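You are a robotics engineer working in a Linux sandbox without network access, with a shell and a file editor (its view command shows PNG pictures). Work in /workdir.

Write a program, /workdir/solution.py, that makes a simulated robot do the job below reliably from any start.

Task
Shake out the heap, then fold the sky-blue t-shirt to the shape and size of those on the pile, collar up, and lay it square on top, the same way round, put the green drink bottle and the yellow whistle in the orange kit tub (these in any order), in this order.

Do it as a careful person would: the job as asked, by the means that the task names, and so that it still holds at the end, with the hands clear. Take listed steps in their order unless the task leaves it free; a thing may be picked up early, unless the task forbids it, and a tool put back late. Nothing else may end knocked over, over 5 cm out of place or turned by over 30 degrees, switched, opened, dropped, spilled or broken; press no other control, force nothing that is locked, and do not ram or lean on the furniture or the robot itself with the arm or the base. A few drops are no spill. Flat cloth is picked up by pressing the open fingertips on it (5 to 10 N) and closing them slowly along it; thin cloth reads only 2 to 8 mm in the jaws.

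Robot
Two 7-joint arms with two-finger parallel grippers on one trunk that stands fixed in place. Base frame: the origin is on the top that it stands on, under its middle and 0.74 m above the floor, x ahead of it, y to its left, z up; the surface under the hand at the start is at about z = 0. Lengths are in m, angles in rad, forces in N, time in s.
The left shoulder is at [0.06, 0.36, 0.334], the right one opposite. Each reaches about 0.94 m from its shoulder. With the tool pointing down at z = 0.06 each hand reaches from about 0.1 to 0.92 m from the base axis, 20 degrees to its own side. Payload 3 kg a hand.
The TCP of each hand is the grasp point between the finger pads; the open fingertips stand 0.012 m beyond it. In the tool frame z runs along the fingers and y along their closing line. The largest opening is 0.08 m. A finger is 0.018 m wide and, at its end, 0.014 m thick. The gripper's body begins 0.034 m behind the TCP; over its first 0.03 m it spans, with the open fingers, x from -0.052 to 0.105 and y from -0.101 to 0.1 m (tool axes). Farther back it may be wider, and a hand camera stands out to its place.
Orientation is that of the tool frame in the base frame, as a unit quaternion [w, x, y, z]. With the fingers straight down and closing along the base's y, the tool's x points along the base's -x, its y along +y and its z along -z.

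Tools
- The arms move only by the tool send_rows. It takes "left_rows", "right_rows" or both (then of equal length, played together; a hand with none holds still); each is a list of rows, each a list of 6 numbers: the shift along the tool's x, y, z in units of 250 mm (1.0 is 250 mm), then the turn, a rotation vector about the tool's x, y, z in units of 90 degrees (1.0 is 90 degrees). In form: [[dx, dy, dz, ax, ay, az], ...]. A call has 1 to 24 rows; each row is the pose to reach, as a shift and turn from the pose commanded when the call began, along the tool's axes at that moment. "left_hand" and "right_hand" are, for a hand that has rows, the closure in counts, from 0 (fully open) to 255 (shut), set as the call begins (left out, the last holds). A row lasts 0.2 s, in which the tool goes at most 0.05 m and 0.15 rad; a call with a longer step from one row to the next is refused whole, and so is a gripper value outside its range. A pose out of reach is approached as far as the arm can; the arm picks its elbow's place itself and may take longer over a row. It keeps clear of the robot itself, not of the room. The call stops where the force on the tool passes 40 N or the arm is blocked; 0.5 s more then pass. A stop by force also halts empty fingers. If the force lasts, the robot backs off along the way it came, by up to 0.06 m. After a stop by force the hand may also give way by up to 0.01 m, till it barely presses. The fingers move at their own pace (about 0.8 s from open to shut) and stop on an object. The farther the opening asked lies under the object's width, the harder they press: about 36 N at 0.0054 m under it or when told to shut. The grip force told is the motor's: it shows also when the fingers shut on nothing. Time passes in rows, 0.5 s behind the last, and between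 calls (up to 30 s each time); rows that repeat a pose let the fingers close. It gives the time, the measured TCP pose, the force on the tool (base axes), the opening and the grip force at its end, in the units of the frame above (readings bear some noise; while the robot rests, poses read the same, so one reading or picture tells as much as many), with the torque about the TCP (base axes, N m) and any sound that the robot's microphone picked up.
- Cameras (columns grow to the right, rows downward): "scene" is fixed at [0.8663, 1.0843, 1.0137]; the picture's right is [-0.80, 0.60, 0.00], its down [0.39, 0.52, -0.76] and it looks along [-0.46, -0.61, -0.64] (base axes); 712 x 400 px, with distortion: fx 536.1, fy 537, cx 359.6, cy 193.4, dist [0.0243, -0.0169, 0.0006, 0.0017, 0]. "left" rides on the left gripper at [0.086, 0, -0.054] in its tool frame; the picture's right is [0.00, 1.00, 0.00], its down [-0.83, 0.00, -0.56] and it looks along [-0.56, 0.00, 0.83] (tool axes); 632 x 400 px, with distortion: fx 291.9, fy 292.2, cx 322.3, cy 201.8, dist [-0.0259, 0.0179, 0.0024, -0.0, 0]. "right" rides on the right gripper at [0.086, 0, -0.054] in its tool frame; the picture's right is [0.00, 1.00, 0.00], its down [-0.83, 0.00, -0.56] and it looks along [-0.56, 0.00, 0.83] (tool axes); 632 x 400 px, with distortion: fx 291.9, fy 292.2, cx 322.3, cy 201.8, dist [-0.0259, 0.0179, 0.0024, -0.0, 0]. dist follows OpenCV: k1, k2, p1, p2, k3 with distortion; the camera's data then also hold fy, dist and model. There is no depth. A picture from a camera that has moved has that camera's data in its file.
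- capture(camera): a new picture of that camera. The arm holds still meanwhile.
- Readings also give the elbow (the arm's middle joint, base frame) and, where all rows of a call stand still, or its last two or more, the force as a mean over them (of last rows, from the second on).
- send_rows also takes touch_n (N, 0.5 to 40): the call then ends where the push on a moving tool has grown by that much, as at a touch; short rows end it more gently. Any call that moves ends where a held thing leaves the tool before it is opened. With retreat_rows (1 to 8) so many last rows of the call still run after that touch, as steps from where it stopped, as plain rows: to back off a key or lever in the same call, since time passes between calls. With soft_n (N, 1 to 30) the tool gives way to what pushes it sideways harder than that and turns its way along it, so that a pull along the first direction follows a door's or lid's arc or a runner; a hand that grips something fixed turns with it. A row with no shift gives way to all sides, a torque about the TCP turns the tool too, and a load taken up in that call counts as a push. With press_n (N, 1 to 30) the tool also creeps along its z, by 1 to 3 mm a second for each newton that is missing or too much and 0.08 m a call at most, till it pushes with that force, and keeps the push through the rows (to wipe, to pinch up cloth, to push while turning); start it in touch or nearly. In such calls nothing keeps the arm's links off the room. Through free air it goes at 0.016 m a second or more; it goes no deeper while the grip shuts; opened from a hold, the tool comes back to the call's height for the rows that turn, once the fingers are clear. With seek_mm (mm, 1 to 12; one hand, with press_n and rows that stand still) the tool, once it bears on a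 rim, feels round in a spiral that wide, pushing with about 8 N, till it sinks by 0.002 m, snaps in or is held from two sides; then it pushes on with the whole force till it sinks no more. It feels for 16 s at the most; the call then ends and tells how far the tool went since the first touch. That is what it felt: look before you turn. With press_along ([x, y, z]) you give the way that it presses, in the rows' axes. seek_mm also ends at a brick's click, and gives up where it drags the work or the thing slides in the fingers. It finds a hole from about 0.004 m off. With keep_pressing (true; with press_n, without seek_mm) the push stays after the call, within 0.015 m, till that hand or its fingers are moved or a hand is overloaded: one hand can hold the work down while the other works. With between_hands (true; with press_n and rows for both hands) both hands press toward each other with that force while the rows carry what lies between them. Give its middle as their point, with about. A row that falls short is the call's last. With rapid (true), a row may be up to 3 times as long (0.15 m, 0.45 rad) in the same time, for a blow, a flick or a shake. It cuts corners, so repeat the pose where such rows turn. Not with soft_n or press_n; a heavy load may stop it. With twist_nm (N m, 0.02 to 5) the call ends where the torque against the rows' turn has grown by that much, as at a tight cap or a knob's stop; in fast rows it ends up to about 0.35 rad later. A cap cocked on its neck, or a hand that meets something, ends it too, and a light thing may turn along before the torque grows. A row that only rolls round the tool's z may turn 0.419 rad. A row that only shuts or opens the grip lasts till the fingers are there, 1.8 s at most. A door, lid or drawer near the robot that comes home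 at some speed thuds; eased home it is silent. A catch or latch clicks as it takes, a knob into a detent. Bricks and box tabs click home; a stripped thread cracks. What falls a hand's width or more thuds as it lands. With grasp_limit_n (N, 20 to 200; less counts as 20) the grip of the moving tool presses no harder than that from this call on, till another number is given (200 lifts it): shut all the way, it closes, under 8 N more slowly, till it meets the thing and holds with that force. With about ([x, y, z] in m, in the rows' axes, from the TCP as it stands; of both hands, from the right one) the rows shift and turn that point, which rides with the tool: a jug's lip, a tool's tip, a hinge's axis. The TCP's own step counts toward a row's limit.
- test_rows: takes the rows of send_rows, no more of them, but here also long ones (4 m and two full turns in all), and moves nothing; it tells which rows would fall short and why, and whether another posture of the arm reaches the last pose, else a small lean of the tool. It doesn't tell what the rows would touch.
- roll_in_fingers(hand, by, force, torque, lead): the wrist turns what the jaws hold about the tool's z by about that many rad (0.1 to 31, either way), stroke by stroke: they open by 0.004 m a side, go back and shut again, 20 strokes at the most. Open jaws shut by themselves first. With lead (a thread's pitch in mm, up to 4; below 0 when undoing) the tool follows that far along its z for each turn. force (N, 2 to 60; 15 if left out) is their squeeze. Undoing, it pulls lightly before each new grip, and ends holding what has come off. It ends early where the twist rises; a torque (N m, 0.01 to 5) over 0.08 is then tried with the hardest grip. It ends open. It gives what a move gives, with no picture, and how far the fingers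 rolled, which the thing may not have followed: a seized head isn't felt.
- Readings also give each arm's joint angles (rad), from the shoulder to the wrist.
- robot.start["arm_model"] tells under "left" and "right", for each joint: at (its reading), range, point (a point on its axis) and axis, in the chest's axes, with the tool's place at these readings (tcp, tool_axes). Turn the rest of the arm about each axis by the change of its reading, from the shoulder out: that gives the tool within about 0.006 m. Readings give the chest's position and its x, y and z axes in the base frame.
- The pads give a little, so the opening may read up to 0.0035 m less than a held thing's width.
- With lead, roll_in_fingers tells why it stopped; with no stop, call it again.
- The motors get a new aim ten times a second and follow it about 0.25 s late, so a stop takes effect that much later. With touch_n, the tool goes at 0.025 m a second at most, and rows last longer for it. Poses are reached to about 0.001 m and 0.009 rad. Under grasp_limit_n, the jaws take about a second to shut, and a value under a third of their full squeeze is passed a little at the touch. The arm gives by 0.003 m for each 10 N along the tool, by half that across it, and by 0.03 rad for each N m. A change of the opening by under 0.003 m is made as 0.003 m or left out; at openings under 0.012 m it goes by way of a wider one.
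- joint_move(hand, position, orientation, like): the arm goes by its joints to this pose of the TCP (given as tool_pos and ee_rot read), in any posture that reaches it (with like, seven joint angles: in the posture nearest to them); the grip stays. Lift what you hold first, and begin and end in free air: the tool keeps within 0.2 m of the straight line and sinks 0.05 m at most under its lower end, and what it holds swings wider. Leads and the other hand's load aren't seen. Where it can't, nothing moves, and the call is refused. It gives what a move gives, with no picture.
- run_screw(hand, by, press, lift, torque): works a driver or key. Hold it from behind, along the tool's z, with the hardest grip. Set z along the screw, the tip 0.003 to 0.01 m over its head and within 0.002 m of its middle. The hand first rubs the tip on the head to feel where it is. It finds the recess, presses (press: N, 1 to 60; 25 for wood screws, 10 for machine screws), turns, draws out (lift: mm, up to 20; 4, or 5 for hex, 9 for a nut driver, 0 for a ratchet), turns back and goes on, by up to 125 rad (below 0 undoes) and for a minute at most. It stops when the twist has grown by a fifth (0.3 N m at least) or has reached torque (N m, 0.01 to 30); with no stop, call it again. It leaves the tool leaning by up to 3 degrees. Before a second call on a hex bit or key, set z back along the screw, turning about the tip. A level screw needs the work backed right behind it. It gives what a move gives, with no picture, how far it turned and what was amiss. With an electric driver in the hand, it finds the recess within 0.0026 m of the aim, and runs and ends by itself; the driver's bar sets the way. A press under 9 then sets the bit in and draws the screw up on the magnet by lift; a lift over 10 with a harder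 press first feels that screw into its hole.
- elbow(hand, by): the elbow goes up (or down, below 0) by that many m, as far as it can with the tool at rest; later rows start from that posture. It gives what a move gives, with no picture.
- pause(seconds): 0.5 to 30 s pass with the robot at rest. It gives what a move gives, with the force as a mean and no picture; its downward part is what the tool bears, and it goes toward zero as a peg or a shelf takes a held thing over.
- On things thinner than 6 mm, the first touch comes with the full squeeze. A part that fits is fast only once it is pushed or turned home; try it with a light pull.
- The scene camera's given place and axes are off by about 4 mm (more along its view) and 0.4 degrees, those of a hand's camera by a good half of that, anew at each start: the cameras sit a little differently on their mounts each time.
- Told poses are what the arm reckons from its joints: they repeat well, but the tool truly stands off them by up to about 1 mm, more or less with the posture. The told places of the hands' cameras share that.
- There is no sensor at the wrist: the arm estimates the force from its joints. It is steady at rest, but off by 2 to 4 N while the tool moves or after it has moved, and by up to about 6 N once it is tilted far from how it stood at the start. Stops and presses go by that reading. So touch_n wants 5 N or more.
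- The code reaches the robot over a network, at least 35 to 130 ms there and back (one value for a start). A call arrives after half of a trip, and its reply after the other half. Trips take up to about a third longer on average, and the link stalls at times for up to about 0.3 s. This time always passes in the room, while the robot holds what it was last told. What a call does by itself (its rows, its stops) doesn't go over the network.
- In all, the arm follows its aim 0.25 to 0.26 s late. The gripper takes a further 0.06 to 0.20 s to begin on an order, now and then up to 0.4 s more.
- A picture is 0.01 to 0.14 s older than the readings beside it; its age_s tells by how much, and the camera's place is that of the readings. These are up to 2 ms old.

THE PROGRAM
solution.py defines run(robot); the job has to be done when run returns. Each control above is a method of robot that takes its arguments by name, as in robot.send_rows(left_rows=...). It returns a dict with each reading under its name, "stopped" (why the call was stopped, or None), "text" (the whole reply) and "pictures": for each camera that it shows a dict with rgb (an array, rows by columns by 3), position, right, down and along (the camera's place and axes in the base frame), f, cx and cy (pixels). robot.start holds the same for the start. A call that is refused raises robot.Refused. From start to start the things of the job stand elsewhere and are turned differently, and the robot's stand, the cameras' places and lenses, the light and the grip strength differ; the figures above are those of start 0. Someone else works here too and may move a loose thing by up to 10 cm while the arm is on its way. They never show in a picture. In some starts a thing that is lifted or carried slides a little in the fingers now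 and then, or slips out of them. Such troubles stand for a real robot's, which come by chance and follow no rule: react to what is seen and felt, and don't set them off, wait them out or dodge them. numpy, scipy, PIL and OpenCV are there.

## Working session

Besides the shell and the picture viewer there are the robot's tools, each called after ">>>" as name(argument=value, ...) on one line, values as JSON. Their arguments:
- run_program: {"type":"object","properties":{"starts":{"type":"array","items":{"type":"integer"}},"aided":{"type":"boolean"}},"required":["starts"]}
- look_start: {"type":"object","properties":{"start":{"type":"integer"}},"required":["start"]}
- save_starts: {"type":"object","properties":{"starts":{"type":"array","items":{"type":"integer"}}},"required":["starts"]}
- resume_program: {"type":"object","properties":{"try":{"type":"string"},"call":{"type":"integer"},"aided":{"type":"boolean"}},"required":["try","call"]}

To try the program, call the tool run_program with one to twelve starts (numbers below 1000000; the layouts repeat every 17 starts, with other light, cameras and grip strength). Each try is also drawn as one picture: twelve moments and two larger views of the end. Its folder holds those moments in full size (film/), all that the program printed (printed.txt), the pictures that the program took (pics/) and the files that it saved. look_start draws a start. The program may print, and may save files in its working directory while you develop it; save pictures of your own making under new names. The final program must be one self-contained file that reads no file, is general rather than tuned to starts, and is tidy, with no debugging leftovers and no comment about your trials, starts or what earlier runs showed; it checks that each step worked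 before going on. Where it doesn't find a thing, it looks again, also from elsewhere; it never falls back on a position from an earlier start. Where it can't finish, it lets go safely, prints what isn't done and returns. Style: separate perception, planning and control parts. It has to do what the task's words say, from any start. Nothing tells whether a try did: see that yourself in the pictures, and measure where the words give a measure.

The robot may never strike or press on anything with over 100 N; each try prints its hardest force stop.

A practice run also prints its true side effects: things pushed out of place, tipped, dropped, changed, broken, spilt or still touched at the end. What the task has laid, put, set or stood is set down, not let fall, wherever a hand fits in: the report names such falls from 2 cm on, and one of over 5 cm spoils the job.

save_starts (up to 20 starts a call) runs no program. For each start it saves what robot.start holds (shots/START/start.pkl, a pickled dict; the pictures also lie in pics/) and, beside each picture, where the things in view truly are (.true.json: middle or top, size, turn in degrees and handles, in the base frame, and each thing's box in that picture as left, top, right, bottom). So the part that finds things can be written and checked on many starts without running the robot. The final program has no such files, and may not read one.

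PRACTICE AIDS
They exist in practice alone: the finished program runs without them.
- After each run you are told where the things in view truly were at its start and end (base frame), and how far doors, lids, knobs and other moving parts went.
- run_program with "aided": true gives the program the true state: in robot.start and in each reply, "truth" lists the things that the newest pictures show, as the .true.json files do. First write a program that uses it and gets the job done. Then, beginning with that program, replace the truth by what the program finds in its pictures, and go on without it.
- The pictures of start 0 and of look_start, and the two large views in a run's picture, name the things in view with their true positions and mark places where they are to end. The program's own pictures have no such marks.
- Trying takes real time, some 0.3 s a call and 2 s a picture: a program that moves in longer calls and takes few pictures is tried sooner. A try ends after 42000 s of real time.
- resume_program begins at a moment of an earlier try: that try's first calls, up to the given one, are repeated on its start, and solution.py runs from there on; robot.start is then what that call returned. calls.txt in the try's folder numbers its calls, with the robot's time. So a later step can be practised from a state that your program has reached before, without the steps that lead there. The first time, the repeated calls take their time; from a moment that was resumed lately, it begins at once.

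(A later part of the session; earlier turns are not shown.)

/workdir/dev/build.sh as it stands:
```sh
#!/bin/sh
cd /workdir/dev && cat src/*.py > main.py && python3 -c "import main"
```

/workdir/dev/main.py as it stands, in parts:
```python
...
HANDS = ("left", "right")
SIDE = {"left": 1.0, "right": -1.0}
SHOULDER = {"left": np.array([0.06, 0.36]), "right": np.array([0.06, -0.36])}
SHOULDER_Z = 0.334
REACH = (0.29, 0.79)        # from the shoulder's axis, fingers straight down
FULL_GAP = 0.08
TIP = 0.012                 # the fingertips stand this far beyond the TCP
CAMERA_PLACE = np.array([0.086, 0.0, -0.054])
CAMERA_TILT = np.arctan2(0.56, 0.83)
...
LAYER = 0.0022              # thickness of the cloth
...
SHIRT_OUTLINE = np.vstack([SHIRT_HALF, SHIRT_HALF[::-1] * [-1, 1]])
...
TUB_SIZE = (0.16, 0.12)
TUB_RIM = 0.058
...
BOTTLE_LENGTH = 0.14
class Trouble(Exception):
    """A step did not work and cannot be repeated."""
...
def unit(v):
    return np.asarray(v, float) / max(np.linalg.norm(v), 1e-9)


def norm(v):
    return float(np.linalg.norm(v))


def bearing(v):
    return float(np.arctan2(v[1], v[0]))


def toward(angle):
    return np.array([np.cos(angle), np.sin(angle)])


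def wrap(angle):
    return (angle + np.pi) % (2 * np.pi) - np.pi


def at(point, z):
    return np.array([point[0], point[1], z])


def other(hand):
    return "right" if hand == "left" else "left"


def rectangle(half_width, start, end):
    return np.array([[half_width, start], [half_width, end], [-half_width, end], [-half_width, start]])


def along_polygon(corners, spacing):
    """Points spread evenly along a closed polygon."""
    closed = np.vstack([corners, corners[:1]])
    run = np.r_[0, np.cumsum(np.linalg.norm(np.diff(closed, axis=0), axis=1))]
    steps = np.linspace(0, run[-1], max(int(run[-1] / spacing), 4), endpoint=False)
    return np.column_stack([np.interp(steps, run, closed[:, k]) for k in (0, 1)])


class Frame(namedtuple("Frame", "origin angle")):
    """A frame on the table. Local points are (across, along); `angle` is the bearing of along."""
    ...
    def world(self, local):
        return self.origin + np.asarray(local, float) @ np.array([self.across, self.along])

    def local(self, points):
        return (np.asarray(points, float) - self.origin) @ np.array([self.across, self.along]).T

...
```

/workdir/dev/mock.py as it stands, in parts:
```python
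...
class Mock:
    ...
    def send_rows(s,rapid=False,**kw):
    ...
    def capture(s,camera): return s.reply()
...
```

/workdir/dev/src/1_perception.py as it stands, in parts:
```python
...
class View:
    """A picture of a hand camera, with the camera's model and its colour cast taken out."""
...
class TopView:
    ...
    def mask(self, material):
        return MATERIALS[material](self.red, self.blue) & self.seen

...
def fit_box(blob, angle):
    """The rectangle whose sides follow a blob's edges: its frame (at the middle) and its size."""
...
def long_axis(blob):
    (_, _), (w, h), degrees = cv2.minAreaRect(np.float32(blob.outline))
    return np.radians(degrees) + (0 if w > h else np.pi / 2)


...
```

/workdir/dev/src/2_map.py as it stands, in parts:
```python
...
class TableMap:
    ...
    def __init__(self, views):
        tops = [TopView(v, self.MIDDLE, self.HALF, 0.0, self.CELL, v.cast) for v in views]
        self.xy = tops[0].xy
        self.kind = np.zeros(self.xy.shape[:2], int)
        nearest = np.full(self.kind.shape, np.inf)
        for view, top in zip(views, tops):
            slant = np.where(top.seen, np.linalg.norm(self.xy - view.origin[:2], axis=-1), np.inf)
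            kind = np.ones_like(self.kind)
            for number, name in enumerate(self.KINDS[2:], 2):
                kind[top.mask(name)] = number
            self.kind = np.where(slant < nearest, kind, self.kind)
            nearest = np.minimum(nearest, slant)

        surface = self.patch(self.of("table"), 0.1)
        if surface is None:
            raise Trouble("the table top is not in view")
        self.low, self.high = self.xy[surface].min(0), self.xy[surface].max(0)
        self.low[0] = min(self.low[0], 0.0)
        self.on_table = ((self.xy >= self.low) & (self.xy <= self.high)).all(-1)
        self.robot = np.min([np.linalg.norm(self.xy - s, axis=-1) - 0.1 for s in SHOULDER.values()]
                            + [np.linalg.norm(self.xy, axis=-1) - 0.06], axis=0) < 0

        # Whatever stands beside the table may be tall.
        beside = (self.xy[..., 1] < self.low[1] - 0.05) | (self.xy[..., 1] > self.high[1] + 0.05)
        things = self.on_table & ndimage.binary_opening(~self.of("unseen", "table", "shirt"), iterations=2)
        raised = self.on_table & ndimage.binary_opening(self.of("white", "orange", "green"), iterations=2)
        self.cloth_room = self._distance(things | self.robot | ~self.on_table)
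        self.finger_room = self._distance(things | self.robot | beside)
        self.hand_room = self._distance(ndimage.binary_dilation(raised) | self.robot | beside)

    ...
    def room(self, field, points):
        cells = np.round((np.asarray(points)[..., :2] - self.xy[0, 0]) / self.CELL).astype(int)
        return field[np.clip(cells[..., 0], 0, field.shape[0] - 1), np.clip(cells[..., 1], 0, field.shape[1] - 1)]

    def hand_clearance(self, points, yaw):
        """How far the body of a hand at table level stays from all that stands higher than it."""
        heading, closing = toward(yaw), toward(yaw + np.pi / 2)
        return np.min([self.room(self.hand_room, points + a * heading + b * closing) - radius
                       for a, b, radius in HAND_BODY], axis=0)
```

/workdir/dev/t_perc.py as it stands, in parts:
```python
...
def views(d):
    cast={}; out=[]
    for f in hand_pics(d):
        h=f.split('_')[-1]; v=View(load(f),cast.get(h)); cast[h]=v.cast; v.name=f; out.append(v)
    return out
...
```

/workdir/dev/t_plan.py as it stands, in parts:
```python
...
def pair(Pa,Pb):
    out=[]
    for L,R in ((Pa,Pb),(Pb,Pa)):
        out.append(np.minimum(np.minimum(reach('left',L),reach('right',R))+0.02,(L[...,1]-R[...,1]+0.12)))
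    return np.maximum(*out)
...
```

View /workdir/viz/a.png

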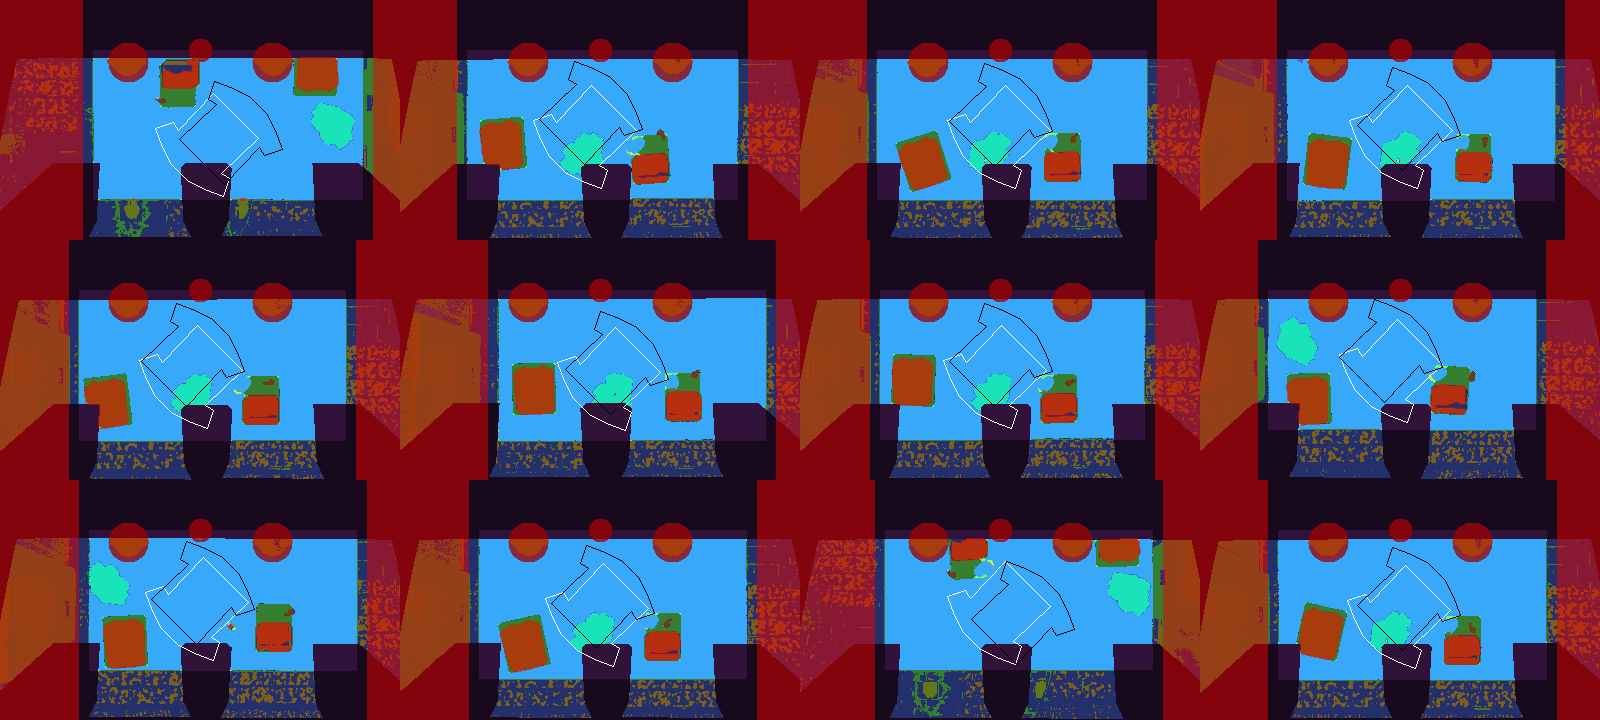

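```bash
cd /workdir/dev; sed -i 's/self.of("white", "orange", "green"), iterations=2)/self.of("white", "orange", "green", "yellow"))/' src/2_map.py
cat > src/3_kit.py <<'E'
# --- The kit ---

Tub = namedtuple("Tub", "frame")                        # `along` runs the tub's long way
Item = namedtuple("Item", "point angle standing")       # where to grasp it, and its long axis


def find_tub(view, near):
    top = view.top(near, 0.24, TUB_RIM - 0.002)
    blob = top.blob(top.mask("orange"), 0.008, bridge=0.012, smooth=0.006)
    if blob is None or not blob.whole:
        return None
    frame, size = fit_box(blob, long_axis(blob))
    return Tub(frame) if np.abs(size[::-1] - TUB_SIZE).max() < 0.025 else None


def patch_of(view, material, near, z):
    """The patch that a small thing shows on the level plane at height z, if wholly in view."""
    top = view.top(near, 0.22, z, 0.001)
    blob = top.blob(top.mask(material), {"green": 6e-4, "yellow": 2e-4}[material], bridge=0.004)
    return blob if blob is not None and blob.whole else None


def triangulate(views, material, near):
    """Where the lines of sight to a thing meet, or None if they do not."""
    normal, offset, lines = np.zeros((3, 3)), np.zeros(3), []
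    for view in views:
        blob = patch_of(view, material, near, 0.03)
        if blob is None:
            return None
        ray = unit(at(blob.centre, 0.03) - view.origin)
        across = np.eye(3) - np.outer(ray, ray)
        normal, offset = normal + across, offset + across @ view.origin
        lines.append((across, view.origin))
    point = np.linalg.solve(normal, offset)
    return point if max(norm(across @ (point - origin)) for across, origin in lines) < 0.006 else None


def find_bottle(views, near):
    point = triangulate(views, "green", near)
    if point is None or not 0.01 < point[2] < 0.12:
        return None
    if point[2] > 0.052:
        return Item(point[:2], 0.0, True)
    bodies = [patch_of(view, "green", point, point[2]) for view in views]
    if None in bodies:
        return None
    body = bodies[-1]
    axis = np.linalg.eigh(sum(np.cov(b.points.T) for b in bodies))[1][:, 1]
    frame = Frame(point[:2], bearing(axis))
    across, along = np.moveaxis(frame.local(body.top.xy), -1, 0)
    cap = body.top.mask("white") & (np.abs(across) < 0.02) & (np.abs(along) < 0.09)
    frame = Frame(frame.origin, frame.angle + np.pi * (along[cap].sum() < 0))
    foot = np.percentile(frame.local(body.outline)[:, 1], 2)
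    return Item(frame.world([0, foot + BOTTLE_LENGTH / 2]), frame.angle, False)


def find_whistle(views, near):
    point = triangulate(views, "yellow", near)
    if point is None or not -0.005 < point[2] < 0.05:
        return None
    blob = patch_of(views[-1], "yellow", point, point[2])
    if blob is None:
        return None
    depth = ndimage.distance_transform_edt(blob.patch)
    chamber = blob.top.xy[depth > 0.85 * depth.max()].mean(0)
    axis = np.linalg.eigh(np.cov(blob.points.T))[1][:, 1]
    return Item(chamber, bearing(axis * np.sign(axis @ (blob.centre - chamber) + 1e-9)), False)


E
cat > src/4_planning.py <<'E'
# =============================================================================
# Planning
# =============================================================================
# A hand's way is an array of waypoints (x, y, z, yaw, pitch). Yaw is the heading, square to the
# closing line and away from the camera; pitch tips the fingers toward the heading.

SAFE_Z = 0.19               # clears the standing bottle
PINCH_GAP = 0.034           # opening for a pinch at an edge
PINCH_OUTSIDE = 0.003       # the outer finger comes down this far outside the edge
CORNER_INSET = 0.013        # from a corner along the edge to the middle of the fingers
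FOLD_SLACK = 0.007          # cloth that a fold's bend takes up
COMB_HEIGHT = 0.005
HEM_HANG = 0.39             # how far the shirt hangs down from its hem
SLEEVE_HANG = 0.31          # ... and from its sleeves
SLEEVE_SPAN = 0.47
SIDE_ARC, CROSS_ARC = 0.8, 0.8
CARRY_GAP, CARRY_ACROSS, CARRY_Z = 0.05, 1.0, 0.09


def waypoint(point, z, yaw, pitch=0.0):
    return np.array([point[0], point[1], z, yaw, pitch])


def pinch_depth(gap=None):
    """How far inside the edge the cloth is held after a pinch."""
    return (PINCH_GAP if gap is None else gap) - PINCH_OUTSIDE


def reach_margin(hand, points, spare=0.0):
    """How far inside the hand's reach the points are; `spare` is what leaning the hand may add."""
    radius = np.linalg.norm(np.asarray(points)[..., :2] - SHOULDER[hand], axis=-1)
    return np.minimum(radius - REACH[0], REACH[1] - radius) + spare


def pair_margin(left, right, spare=0.0):
    """Margin for both hands to be at their points at once, without crossing the arms."""
    apart = np.linalg.norm(left - right, axis=-1)
    uncrossed = left[..., 1] - right[..., 1] + np.interp(apart, [0.15, 0.28], [-0.07, 0.10])
    return np.minimum(np.minimum(reach_margin("left", left, spare), reach_margin("right", right, spare)), uncrossed)


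def share(first, second, spare=0.0):
    """Which hand takes which of two points: the hands in the points' order, and the margin."""
    return max((HANDS, float(pair_margin(first, second, spare))),
               (HANDS[::-1], float(pair_margin(second, first, spare))), key=lambda choice: choice[1])


def within_wrist(hand, way):
    """The way with its yaws unwrapped and placed best in the wrist's range, and the margin left."""
    way = np.array(way, float)
    way[:, 3] = np.unwrap(way[:, 3])
    offset = way[:, :2] - SHOULDER[hand]
    turn = way[:, 3] - np.unwrap(np.arctan2(offset[:, 1], offset[:, 0])) + SIDE[hand] * 0.83
    shift = -2 * np.pi * np.round((turn.max() + turn.min()) / (4 * np.pi))
    way[:, 3] += shift
    return way, 2.75 - np.abs(turn + shift).max()


def best_heading(table, hand, way, yaws):
    """The way turned by that of the yaws which suits the wrist and the surroundings best."""
    def merit(yaw):
        turned, margin = within_wrist(hand, way + [0, 0, 0, yaw, 0])
        low = [table.hand_clearance(w[:2], w[3]) for w in turned if w[2] < 0.04]
        return min(0.1 * margin, 0.025, *low) - 0.002 * yaws.index(yaw)

    return within_wrist(hand, way + [0, 0, 0, max(yaws, key=merit), 0])[0]


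def facing_pair(middle, axis, apart, z):
    """Waypoints of two hands that face each other; `axis` is the bearing from right to left."""
    return {hand: waypoint(middle + SIDE[hand] * apart / 2 * toward(axis), z, axis - np.pi * (hand == "left"))
            for hand in HANDS}


def pair_ways(pairs):
    return {hand: within_wrist(hand, [pair[hand] for pair in pairs])[0] for hand in HANDS}


def pair_axis(left, right):
    return np.pi / 2 + wrap(bearing(left - right) - np.pi / 2)


# --- Where to lay the shirt ---

class Sites:
    """Margins for a shirt frame of one bearing, for many places of its origin at once."""

    GRID = np.stack(np.meshgrid(np.arange(0.12, 0.75, 0.01), np.arange(-0.4, 0.45, 0.01)), -1).reshape(-1, 2)

    def __init__(self, table, angle, origins=GRID):
        self.table, self.angle, self.origins = table, angle, origins
        self.frame = Frame(np.zeros(2), angle)
        self.left = 1.0 if self.frame.across[1] > 0 else -1.0

    def place(self, across, along):
        return self.origins + self.frame.world([across, along])

    def cloth(self, polygon):
        points = np.vstack([polygon, along_polygon(polygon, 0.05)])
        return np.min([self.table.room(self.table.cloth_room, self.place(*p)) for p in points], axis=0)

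    def hand(self, across, along, yaws):
        return 0.01 + np.max([self.table.hand_clearance(self.place(across, along), self.angle + yaw)
                              for yaw in yaws], axis=0)

    def facing(self, across, along, left, spare=0.02):
        """Two hands that face each other across the shirt, down at the table."""
        reach = pair_margin(self.place(left * across, along), self.place(-left * across, along), spare)
        return np.min([reach] + [self.hand(s * across, along, [s * np.pi / 2]) for s in (-1, 1)], axis=0)

    def aloft(self, across, along, left):
        return pair_margin(self.place(left * across, along), self.place(-left * across, along), 0.05)

    def folding(self):
        """The least margin over all that the hands do to fold a shirt lying here."""
        margins = [self.facing(0.078, along, self.left) for along in (0.36, -0.02)]
        margins.append(self.cloth(rectangle(0.09, -0.04, 0.0)))
        for s in (-1, 1):
            hem, sleeve = self.place(s * 0.145, 0.015), self.place(s * 0.215, 0.315)
            margins += [np.maximum(pair_margin(hem, sleeve, 0.02), pair_margin(sleeve, hem, 0.02)),
                        self.hand(s * 0.145, 0.015, [0, np.pi]), self.hand(s * 0.215, 0.315, [0, np.pi])]
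        return np.min(margins, axis=0)

    def hem_lay(self, left):
        return np.min([self.cloth(SHIRT_OUTLINE), self.facing(0.15, 0.0, left), self.aloft(0.15, 0.42, left)], axis=0)

    def hem_pinch(self, left):
        return self.facing(0.15, 0.02, left, 0.0)

    def best(self, margins):
        k = np.argmax(margins)
        return Frame(self.origins[k], self.angle), float(margins[k])


def plan_folding_site(table, pile):
    """Where to fold: with room for the hands, and so that the fold can lead the way onto the pile."""
    inner = np.sign(pile.frame.local([0.4, 0.0])[0])
    choices = []
    for turn in np.radians(np.arange(15, 80, 7.5)):
        sites = Sites(table, wrap(pile.frame.angle + inner * turn))
        frame, margin = sites.best(np.minimum(sites.folding(), sites.hem_lay(sites.left)))
        choices.append((min(margin, 0.035) - 0.02 * turn, frame))
    return max(choices, key=lambda choice: choice[0])[1]


def left_side(frame):
    """The sign of `across` on which the left hand works."""
    return 1.0 if frame.across[1] > 0 else -1.0


def plan_halfway_site(table, left, goal_left):
    """Where to lay the shirt by its hem so that the hands can swap corners next time."""
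    choices = []
    for angle in np.radians([-110, -100, -90, -80, -70, 70, 80, 90, 100, 110]):
        sites = Sites(table, angle)
        choices.append(sites.best(np.minimum(sites.hem_lay(left), sites.hem_pinch(goal_left))))
    return max(choices, key=lambda choice: choice[1])[0]


def plan_first_site(table):
    """Where to lay the shirt by its sleeves: the frame of its hem, and the left hand's side.

    It is best if either hand can then take either corner, as the face that comes up is not known.
    """
    outline = np.vstack([rectangle(0.17, -0.03, 0.3), [[-0.24, 0.29], [0.24, 0.29]]])
    choices = []
    for angle in np.radians(np.arange(-180, 180, 10)):
        sites = Sites(table, angle)
        cloth, pinches = sites.cloth(outline), [sites.hem_pinch(left) for left in (-1, 1)]
        for left in (-1, 1):
            laying = np.min([cloth, sites.facing(0.225, 0.3, left, 0.04), sites.aloft(0.235, -0.05, left)], axis=0)
            for pinch, bonus in ((np.minimum(*pinches), 0.04), (np.maximum(*pinches), 0.0)):
                frame, margin = sites.best(np.minimum(laying, pinch))
                choices.append((min(margin, 0.04) + bonus * (margin > 0.012), frame, left))
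    return max(choices, key=lambda choice: choice[0])[1:]


def lay_ways(site, left, apart, start, end, hang):
    """Ways that bring hanging cloth down along `site`, from `start` to `end`, trailing it flat."""
    axis = pair_axis(site.world([left, 0]), site.world([-left, 0]))
    stations = [(0.0, hang + 0.045), (0.18, 0.84 * hang + 0.02), (0.88, 0.055), (1.0, TIP + COMB_HEIGHT + LAYER)]
    return [facing_pair(site.world([0, start + t * (end - start)]), axis, apart, z) for t, z in stations]


# --- Heap, folds and carry ---

def plan_heap_drag(table, corners):
    """One hand draws the heap by a corner into the middle of the table."""
    middle = np.array([0.43, 0.0])
    choices = []
    for hand in HANDS:
        for corner, inward in corners:
            start = corner + 0.03 * inward
            yaws = [bearing(inward) + flip + turn for turn in (0, 0.4, -0.4, 0.8, -0.8, 1.2, -1.2) for flip in (0, np.pi)]
            end = middle + 0.17 * unit(middle - start) * [0.3, 1]
            side = toward(bearing(end - start) + np.pi / 2)
            t = np.linspace(0, 1, 14)[:, None]
            tracks = [start + t * (end - start) + np.sin(np.pi * t) * bow * side for bow in np.linspace(-0.2, 0.2, 9)]
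            track = max(tracks, key=lambda p: np.minimum(table.room(table.cloth_room, p[2:]), 0.14).sum()
                        + np.minimum(reach_margin(hand, p, 0.06), 0).sum())
            heights = np.r_[TIP, np.full(len(track) - 2, 0.07), 0.03]
            way = best_heading(table, hand, np.array([waypoint(p, z, 0.0) for p, z in zip(track, heights)]), yaws)
            margin = min(reach_margin(hand, start, 0.03), table.hand_clearance(start, way[0, 3]) + 0.01, 0.03)
            choices.append((margin - 0.02 * norm(end - start), hand, way))
    return max(choices, key=lambda choice: choice[0])[1:]


def fold_arc(start, end, height, land_z, count):
    """Waypoints (yaw still zero) that turn a flap over without pulling at the cloth under it."""
    t = np.linspace(0, 1, count + 1)
    z = TIP + LAYER + height * (1 - np.abs(2 * t - 1) ** 1.5) + t * (land_z - TIP - LAYER)
    return np.array([waypoint(start + s * (end - start), h, 0.0) for s, h in zip(t, z)])


def plan_side_fold(table, frame, side, edges, crease):
    """Ways that fold one side in at across = side * crease; `edges` are its hem and sleeve points."""
    hands, _ = share(*edges, 0.02)
    ways = {}
    for hand, edge, facing in zip(hands, edges, (0.0, np.pi)):
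        across, along = frame.local(edge)
        flap = side * across - pinch_depth() - crease
        start, end = (frame.world([side * u, along]) for u in (crease + flap, crease - flap + FOLD_SLACK))
        arc = fold_arc(start, end, SIDE_ARC * flap, TIP + COMB_HEIGHT + 2 * LAYER, 8)
        ways[hand] = best_heading(table, hand, arc, [frame.angle + facing, frame.angle + facing + np.pi])
    return ways


def plan_cross_fold(frame, edges, crease):
    """Ways that fold the collar end over at along = crease; `edges` are the two shoulder points."""
    hands, _ = share(*edges, 0.02)
    ways = {}
    for hand, edge in zip(hands, edges):
        across, along = frame.local(edge)
        flap = along - pinch_depth() - crease
        start, end = (frame.world([across, v]) for v in (crease + flap, crease - flap + 2.5 * FOLD_SLACK))
        arc = fold_arc(start, end, CROSS_ARC * flap, TIP + COMB_HEIGHT + 4 * LAYER, 14)
        ways[hand] = within_wrist(hand, arc + [0, 0, 0, frame.angle + np.sign(across) * np.pi / 2, 0.2])[0]
    return ways


def trailing_angles(track, angle, lever):
    """How a flat thing turns when it is drawn along a track by the point `lever` from its middle."""
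    angles, offset = [angle], np.arctan2(-lever[0], lever[1])
    rate = norm(lever) / (norm(lever) ** 2 + 0.08 ** 2)
    for step in np.diff(track, axis=0):
        angles.append(angles[-1] + rate * norm(step) * np.sin(bearing(step) - angles[-1] - offset))
    return np.array(angles)


def plan_tow(hand, start, end, lever):
    """A track for the held point that takes the folded shirt from one frame to another."""
    first, last = start.world(lever), end.world(lever)
    offset, span = np.arctan2(-lever[0], lever[1]), norm(last - first)
    t = np.linspace(0, 1, 31)[:, None]
    best = None
    for lead in np.radians(np.arange(-45, 46, 7.5)):
        for finish in np.radians(np.arange(-45, 46, 2.5)):
            knots = (first, first + 0.4 * span * toward(start.angle + offset + lead),
                     last - 0.4 * span * toward(end.angle + offset + finish), last)
            track = sum(w * k for w, k in zip(((1 - t) ** 3, 3 * t * (1 - t) ** 2, 3 * t * t * (1 - t), t ** 3), knots))
            angles = trailing_angles(track, start.angle, lever)
            cost = (8 * abs(wrap(angles[-1] - end.angle)) + 0.5 * lead ** 2 + finish ** 2
                    - 10 * min(reach_margin(hand, track[:24], 0.03).min(), 0))
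            if best is None or cost < best[0]:
                best = (cost, track, angles)
    return best[1:]


E
cat > src/5_control.py <<'E'
# =============================================================================
# Control
# =============================================================================

ROW_TIME = 0.2
FAST, STEADY, SLOW = 0.48, 0.22, 0.1       # m/s


def attitude(hand, way_point):
    """The tool's axes at a waypoint, leaning in or out only as far as the arm's reach asks."""
    point, (yaw, pitch) = way_point[:3], way_point[3:]
    upright = Rotation.from_euler("ZY", [yaw, -pitch]).as_matrix() @ np.diag([-1.0, 1.0, -1.0])
    axis = np.cross(at(unit(point[:2] - SHOULDER[hand]), 0), [0, 0, 1.0])

    def leaning(lean):
        axes = Rotation.from_rotvec(axis * lean).as_matrix() @ upright
        flange = point - 0.207 * axes[:, 2] - at(SHOULDER[hand], SHOULDER_Z)
        return axes, norm(flange - 0.088 * unit(flange - axes[:, 2] * (flange @ axes[:, 2])))

    lean, (axes, wrist) = 0.0, leaning(0.0)
    while wrist > 0.695 and lean < 0.9:
        lean += 0.01
        axes, wrist = leaning(lean)
    while wrist < 0.23 and lean > -0.6 and point[2] < 0.36:
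        lean -= 0.01
        axes, wrist = leaning(lean)
    return axes


def eye_waypoint(hand, camera, yaw=0.0, lean=0.17):
    """The waypoint that puts the hand's camera at a place, looking down and `lean` ahead."""
    axes = Rotation.from_euler("ZY", [yaw, CAMERA_TILT - lean]).as_matrix() @ np.diag([-1.0, 1.0, -1.0])
    point = np.asarray(camera) - axes @ CAMERA_PLACE
    return within_wrist(hand, [waypoint(point, point[2], yaw, lean - CAMERA_TILT)])[0][0]


class Arms:
    """Moves the two hands along waypoints and takes their pictures."""

    def __init__(self, robot):
        self.robot, self.reading = robot, robot.start
        self.casts, self.aim, self.place = {}, {}, {}
        for hand in HANDS:
            self._adopt(hand)

    def pose(self, hand):
        w, x, y, z = self.reading[hand + "_ee_rot"]
        return np.array(self.reading[hand + "_tool_pos"], float), Rotation.from_quat([x, y, z, w]).as_matrix()

    def gap(self, hand):
        return self.reading[hand + "_finger_gap"]

    def force(self, hand):
        return np.array(self.reading[hand + "_force"], float)

    def _adopt(self, hand):
        """Carry on from where the hand really is."""
        point, axes = self.aim[hand] = self.pose(hand)
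        yaw = bearing(axes[:2, 1]) - np.pi / 2
        pitch = np.arctan2(axes[:2, 2] @ toward(yaw), -axes[2, 2])
        self.place[hand] = within_wrist(hand, [waypoint(point, point[2], yaw, pitch)])[0][0]

    def _poses(self, ways, speeds):
        """Row by row, the waypoint and the pose of each hand."""
        rapid = max(speeds) > 0.245
        most_turn = 0.32 if rapid else 0.13
        place, pose, rows = {h: self.place[h] for h in ways}, {h: self.aim[h] for h in ways}, []
        for k, speed in enumerate(speeds):
            steps = {h: ways[h][k] - place[h] for h in ways}
            count = max(int(np.ceil(max(norm(s[:3]) / (speed * ROW_TIME), norm(s[3:]) / most_turn, 1) - 1e-6))
                        for s in steps.values())
            for i in range(1, count + 1):
                mid = {h: place[h] + steps[h] * i / count for h in ways}
                turns = {h: Rotation.from_matrix(pose[h][1].T @ attitude(h, mid[h])).as_rotvec() for h in ways}
                parts = max(int(np.ceil(max(norm(turn) / (1.1 * most_turn), 1))) for turn in turns.values())
                for t in np.arange(1, parts + 1) / parts:
                    rows.append({h: (mid[h], (pose[h][0] + t * (mid[h][:3] - pose[h][0]),
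                                              pose[h][1] @ Rotation.from_rotvec(t * turns[h]).as_matrix()))
                                 for h in ways})
                pose = {h: rows[-1][h][1] for h in ways}
            place = {h: ways[h][k] for h in ways}
        return rows, rapid

    def _row(self, hand, pose):
        point, axes = self.aim[hand]
        turn = Rotation.from_matrix(axes.T @ pose[1]).as_rotvec()
        return [float(v) for v in np.r_[axes.T @ (pose[0] - point) / 0.25, turn / (np.pi / 2)]]

    def move(self, ways, speed=STEADY, gap=None, **options):
        """Follow the ways, one speed for all or one for each leg. True if the hands got there."""
        ways = {hand: np.array(way, float) for hand, way in ways.items()}
        rows, rapid = self._poses(ways, np.broadcast_to(speed, len(next(iter(ways.values())))))
        if rapid:
            options["rapid"] = True
        for first in range(0, len(rows), 24):
            chunk = rows[first:first + 24]
            for hand in ways:
                options[hand + "_rows"] = [self._row(hand, row[hand][1]) for row in chunk]
                if gap is not None:
                    options[hand + "_hand"] = int(round(255 * (1 - gap / FULL_GAP)))
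            self.reading = self.robot.send_rows(**options)
            arrived = not self.reading["stopped"] and all(self._is_at(h, chunk[-1][h][1]) for h in ways)
            for hand in ways:
                self.place[hand], self.aim[hand] = chunk[-1][hand]
                if not arrived or "press_n" in options:
                    self._adopt(hand)
            if not arrived:
                return False
        return True

    def _is_at(self, hand, pose):
        point, axes = self.pose(hand)
        return norm(point - pose[0]) < 0.012 and Rotation.from_matrix(axes.T @ pose[1]).magnitude() < 0.06

    def can_follow(self, hand, way):
        """Whether the robot says that the hand alone can follow the way from where it is."""
        rows, _ = self._poses({hand: np.array(way)}, [0.7] * len(way))
        chosen = [rows[int(k)] for k in np.linspace(0, len(rows) - 1, min(len(rows), 24))]
        try:
            reply = self.robot.test_rows(**{hand + "_rows": [self._row(hand, row[hand][1]) for row in chosen]})
        except self.robot.Refused:
            return False
        return "fall short" not in reply["text"]

    def shifted(self, hand, offset=(0, 0), rise=0.0):
        return self.place[hand] + np.r_[offset, rise, 0, 0]

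    def raised(self, hand, z=SAFE_Z):
        return self.shifted(hand, rise=max(z - self.place[hand][2], 0))

    def travel(self, goals, gap=None):
        """Take empty hands to waypoints, over everything on the table."""
        def route(hand):
            over = goals[hand].copy()
            over[2] = max(over[2], SAFE_Z)
            return [self.raised(hand), over, goals[hand]]

        def go(hands):
            routes = {hand: route(hand) for hand in hands}
            legs = [k for k in range(3) if k == 1 or any(
                norm(r[k] - (r[k - 1] if k else self.place[h])) > 1e-3 for h, r in routes.items())]
            return self.move({hand: [r[k] for k in legs] for hand, r in routes.items()}, FAST, gap)

        if go(list(goals)):
            return
        for _ in range(2):
            if all([go([hand]) or self._repose(hand, route(hand)[1]) and go([hand]) for hand in goals]):
                return
        raise Trouble("the hands cannot get to where they are needed")

    def _repose(self, hand, goal):
        """Reach a waypoint in free air in whatever posture the arm needs."""
        x, y, z, w = Rotation.from_matrix(attitude(hand, goal)).as_quat()
        try:
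            self.reading = self.robot.joint_move(hand=hand, position=[float(v) for v in goal[:3]],
                                                 orientation=[float(v) for v in (w, x, y, z)])
        except self.robot.Refused:
            return False
        self._adopt(hand)
        return not self.reading["stopped"]

    def rest_waypoint(self, hand):
        return waypoint((0.37, 0.46 * SIDE[hand]), 0.33, 0.0)

    def picture(self, hand):
        view = View(self.robot.capture(camera=hand)["pictures"][hand], self.casts.get(hand))
        self.casts[hand] = view.cast
        return view

    def look(self, hand, point, height, beside=0.0):
        """A picture of a place from above, with the other hand out of the way."""
        outward = np.asarray(point[:2]) - SHOULDER[hand]
        yaw = bearing(outward) if outward[0] < 0.15 else 0.0
        camera = point[:2] + beside * toward(yaw + np.pi / 2) + 0.03 * toward(yaw)
        self.travel({hand: eye_waypoint(hand, at(camera, height), yaw), other(hand): self.rest_waypoint(other(hand))},
                    FULL_GAP)
        return self.picture(hand)

    def squeeze(self, hands, gap, shifts=None, rows=5, **options):
        """Set the opening while the hands creep by their shifts."""
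        shifts = shifts or {}
        creep = np.minimum(np.arange(1, rows + 1) / 2, 1)
        ways = {hand: [self.shifted(hand, t * shifts.get(hand, np.zeros(2)) + 1e-4 * (k % 2))
                       for k, t in enumerate(creep)] for hand in hands}
        return self.move(ways, STEADY, gap, **options)

    def hover(self, starts, gap):
        self.travel({hand: np.r_[w[:2], max(w[2] + 0.09, 0.13), w[3:]] for hand, w in starts.items()}, gap)

    def pinch(self, grips, gap, inward=None, layers=1):
        """Press the open fingertips on cloth and close them, ending at the waypoints `grips`.

        With `inward`, the inner finger stands still while the outer one sweeps the edge up to it.
        """
        shifts = {hand: inward[hand] * gap / 2 if inward else np.zeros(2) for hand in grips}
        floor = TIP + (layers - 1) * LAYER
        starts = {hand: np.r_[w[:2] - shifts[hand], floor + 0.009 * abs(np.sin(w[4])), w[3:]] for hand, w in grips.items()}
        self.hover(starts, gap)
        down = {hand: [w + [0, 0, rise, 0, 0] for rise in (0.05, 0.018, 0.004, 0)] for hand, w in starts.items()}
        if not self.move(down, [STEADY, 0.16, 0.07, 0.02]):
            return False
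        for _ in range(3):
            pushes = {hand: self.force(hand)[2] for hand in grips}
            if all(4.5 < push < 15 for push in pushes.values()):
                break
            self.move({hand: [self.shifted(hand, rise=np.clip((push - 8) * 3e-4, -0.002, 0.006))]
                       for hand, push in pushes.items()})
        self.squeeze(grips, 0.0, shifts)
        if any(self.gap(hand) > 0.02 for hand in grips):
            self.squeeze(grips, 0.0, rows=3)
        return self.holds(grips)

    def holds(self, hands):
        return all(0.0012 < self.gap(hand) < 0.025 for hand in hands)

    def comb_off(self, hands, direction, length=0.04):
        """Open a little and stroke on low, so that the pinched edge is laid out, then lift."""
        ways = {hand: [self.shifted(hand, direction * run, rise) for run, rise in
                       ((0.001, 0), (0.005, 0), (length, 0), (length + 0.008, 0.02))] for hand in hands}
        self.move(ways, [STEADY, STEADY, SLOW, STEADY], COMB_GAP)

    def let_go(self, hands):
        self.squeeze(hands, 0.04, rows=3)
        self.move({hand: [self.shifted(hand, rise=0.05)] for hand in hands})


COMB_GAP = 0.018


E
./build.sh && echo ok
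```

```text
ok
```

```bash
cd /workdir; ls; ls dev dev/src; wc -l dev/src/*; cat dev/build.sh; cat dev/src/0_head.py
```

```text
dev
pics
runs
shots
solution.py
start0
viz
dev:
__pycache__
build.sh
chroma.py
colstat.py
crop.py
heaps.py
heapview.py
kin.py
lib.py
main.py
mock.py
mock_a.py
sheet.py
src
survey_sheet.py
t_perc.py
t_pile.py
t_plan.py
tables.py

dev/src:
0_head.py
1_perception.py
2_map.py
3_kit.py
4_planning.py
5_control.py
  114 dev/src/0_head.py
  251 dev/src/1_perception.py
   66 dev/src/2_map.py
   69 dev/src/3_kit.py
  268 dev/src/4_planning.py
  229 dev/src/5_control.py
  997 total
#!/bin/sh
cd /workdir/dev && cat src/*.py > main.py && python3 -c "import main"
"""Shake out and fold a t-shirt, lay it on the pile, and pack the kit tub.

Parts: geometry, perception (hand cameras), planning, control, and the job itself.
Lengths are in m and angles in rad, in the base frame unless noted otherwise.
"""
from collections import namedtuple

import cv2
import numpy as np
from scipy import ndimage
from scipy.optimize import least_squares
from scipy.spatial import cKDTree
from scipy.spatial.transform import Rotation

# --- The robot ---
HANDS = ("left", "right")
SIDE = {"left": 1.0, "right": -1.0}
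SHOULDER = {"left": np.array([0.06, 0.36]), "right": np.array([0.06, -0.36])}
SHOULDER_Z = 0.334
REACH = (0.29, 0.79)        # from the shoulder's axis, fingers straight down
FULL_GAP = 0.08
TIP = 0.012                 # the fingertips stand this far beyond the TCP
CAMERA_PLACE = np.array([0.086, 0.0, -0.054])
CAMERA_TILT = np.arctan2(0.56, 0.83)
# The hand's body from above, as discs: (along the heading, along the closing line, radius).
HAND_BODY = np.array([[0, -0.08, 0.03], [0, -0.04, 0.032], [0, 0.04, 0.032], [0, 0.08, 0.03],
                      [0.028, 0, 0.028], [-0.045, 0, 0.025], [-0.082, 0, 0.026]])

# --- The things ---
LAYER = 0.0022              # thickness of the cloth
HEM_HALF = 0.1625
SHIRT_LENGTH = 0.40
# One half of the flat shirt: (across, along from the hem to the collar).
SHIRT_HALF = np.array([[HEM_HALF, 0.0], [0.155, 0.255], [0.20, 0.245], [0.24, 0.33],
                       [0.15, 0.37], [0.055, SHIRT_LENGTH]])
SHIRT_OUTLINE = np.vstack([SHIRT_HALF, SHIRT_HALF[::-1] * [-1, 1]])
PILE_TOP = 0.05
TUB_SIZE = (0.16, 0.12)
TUB_RIM = 0.058
TUB_FLOOR = 0.012
BOARD_TOP = 0.008
BOTTLE_RADIUS = 0.027
BOTTLE_LENGTH = 0.14


class Trouble(Exception):
    """A step did not work and cannot be repeated."""


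# =============================================================================
# Geometry
# =============================================================================

def unit(v):
    return np.asarray(v, float) / max(np.linalg.norm(v), 1e-9)


def norm(v):
    return float(np.linalg.norm(v))


def bearing(v):
    return float(np.arctan2(v[1], v[0]))


def toward(angle):
    return np.array([np.cos(angle), np.sin(angle)])


def wrap(angle):
    return (angle + np.pi) % (2 * np.pi) - np.pi


def at(point, z):
    return np.array([point[0], point[1], z])


def other(hand):
    return "right" if hand == "left" else "left"


def rectangle(half_width, start, end):
    return np.array([[half_width, start], [half_width, end], [-half_width, end], [-half_width, start]])


def along_polygon(corners, spacing):
    """Points spread evenly along a closed polygon."""
    closed = np.vstack([corners, corners[:1]])
    run = np.r_[0, np.cumsum(np.linalg.norm(np.diff(closed, axis=0), axis=1))]
    steps = np.linspace(0, run[-1], max(int(run[-1] / spacing), 4), endpoint=False)
    return np.column_stack([np.interp(steps, run, closed[:, k]) for k in (0, 1)])


class Frame(namedtuple("Frame", "origin angle")):
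    """A frame on the table. Local points are (across, along); `angle` is the bearing of along."""

    @property
    def along(self):
        return toward(self.angle)

    @property
    def across(self):
        return toward(self.angle - np.pi / 2)

    def world(self, local):
        return self.origin + np.asarray(local, float) @ np.array([self.across, self.along])

    def local(self, points):
        return (np.asarray(points, float) - self.origin) @ np.array([self.across, self.along]).T

    def shifted(self, across, along):
        return Frame(self.world([across, along]), self.angle)
```

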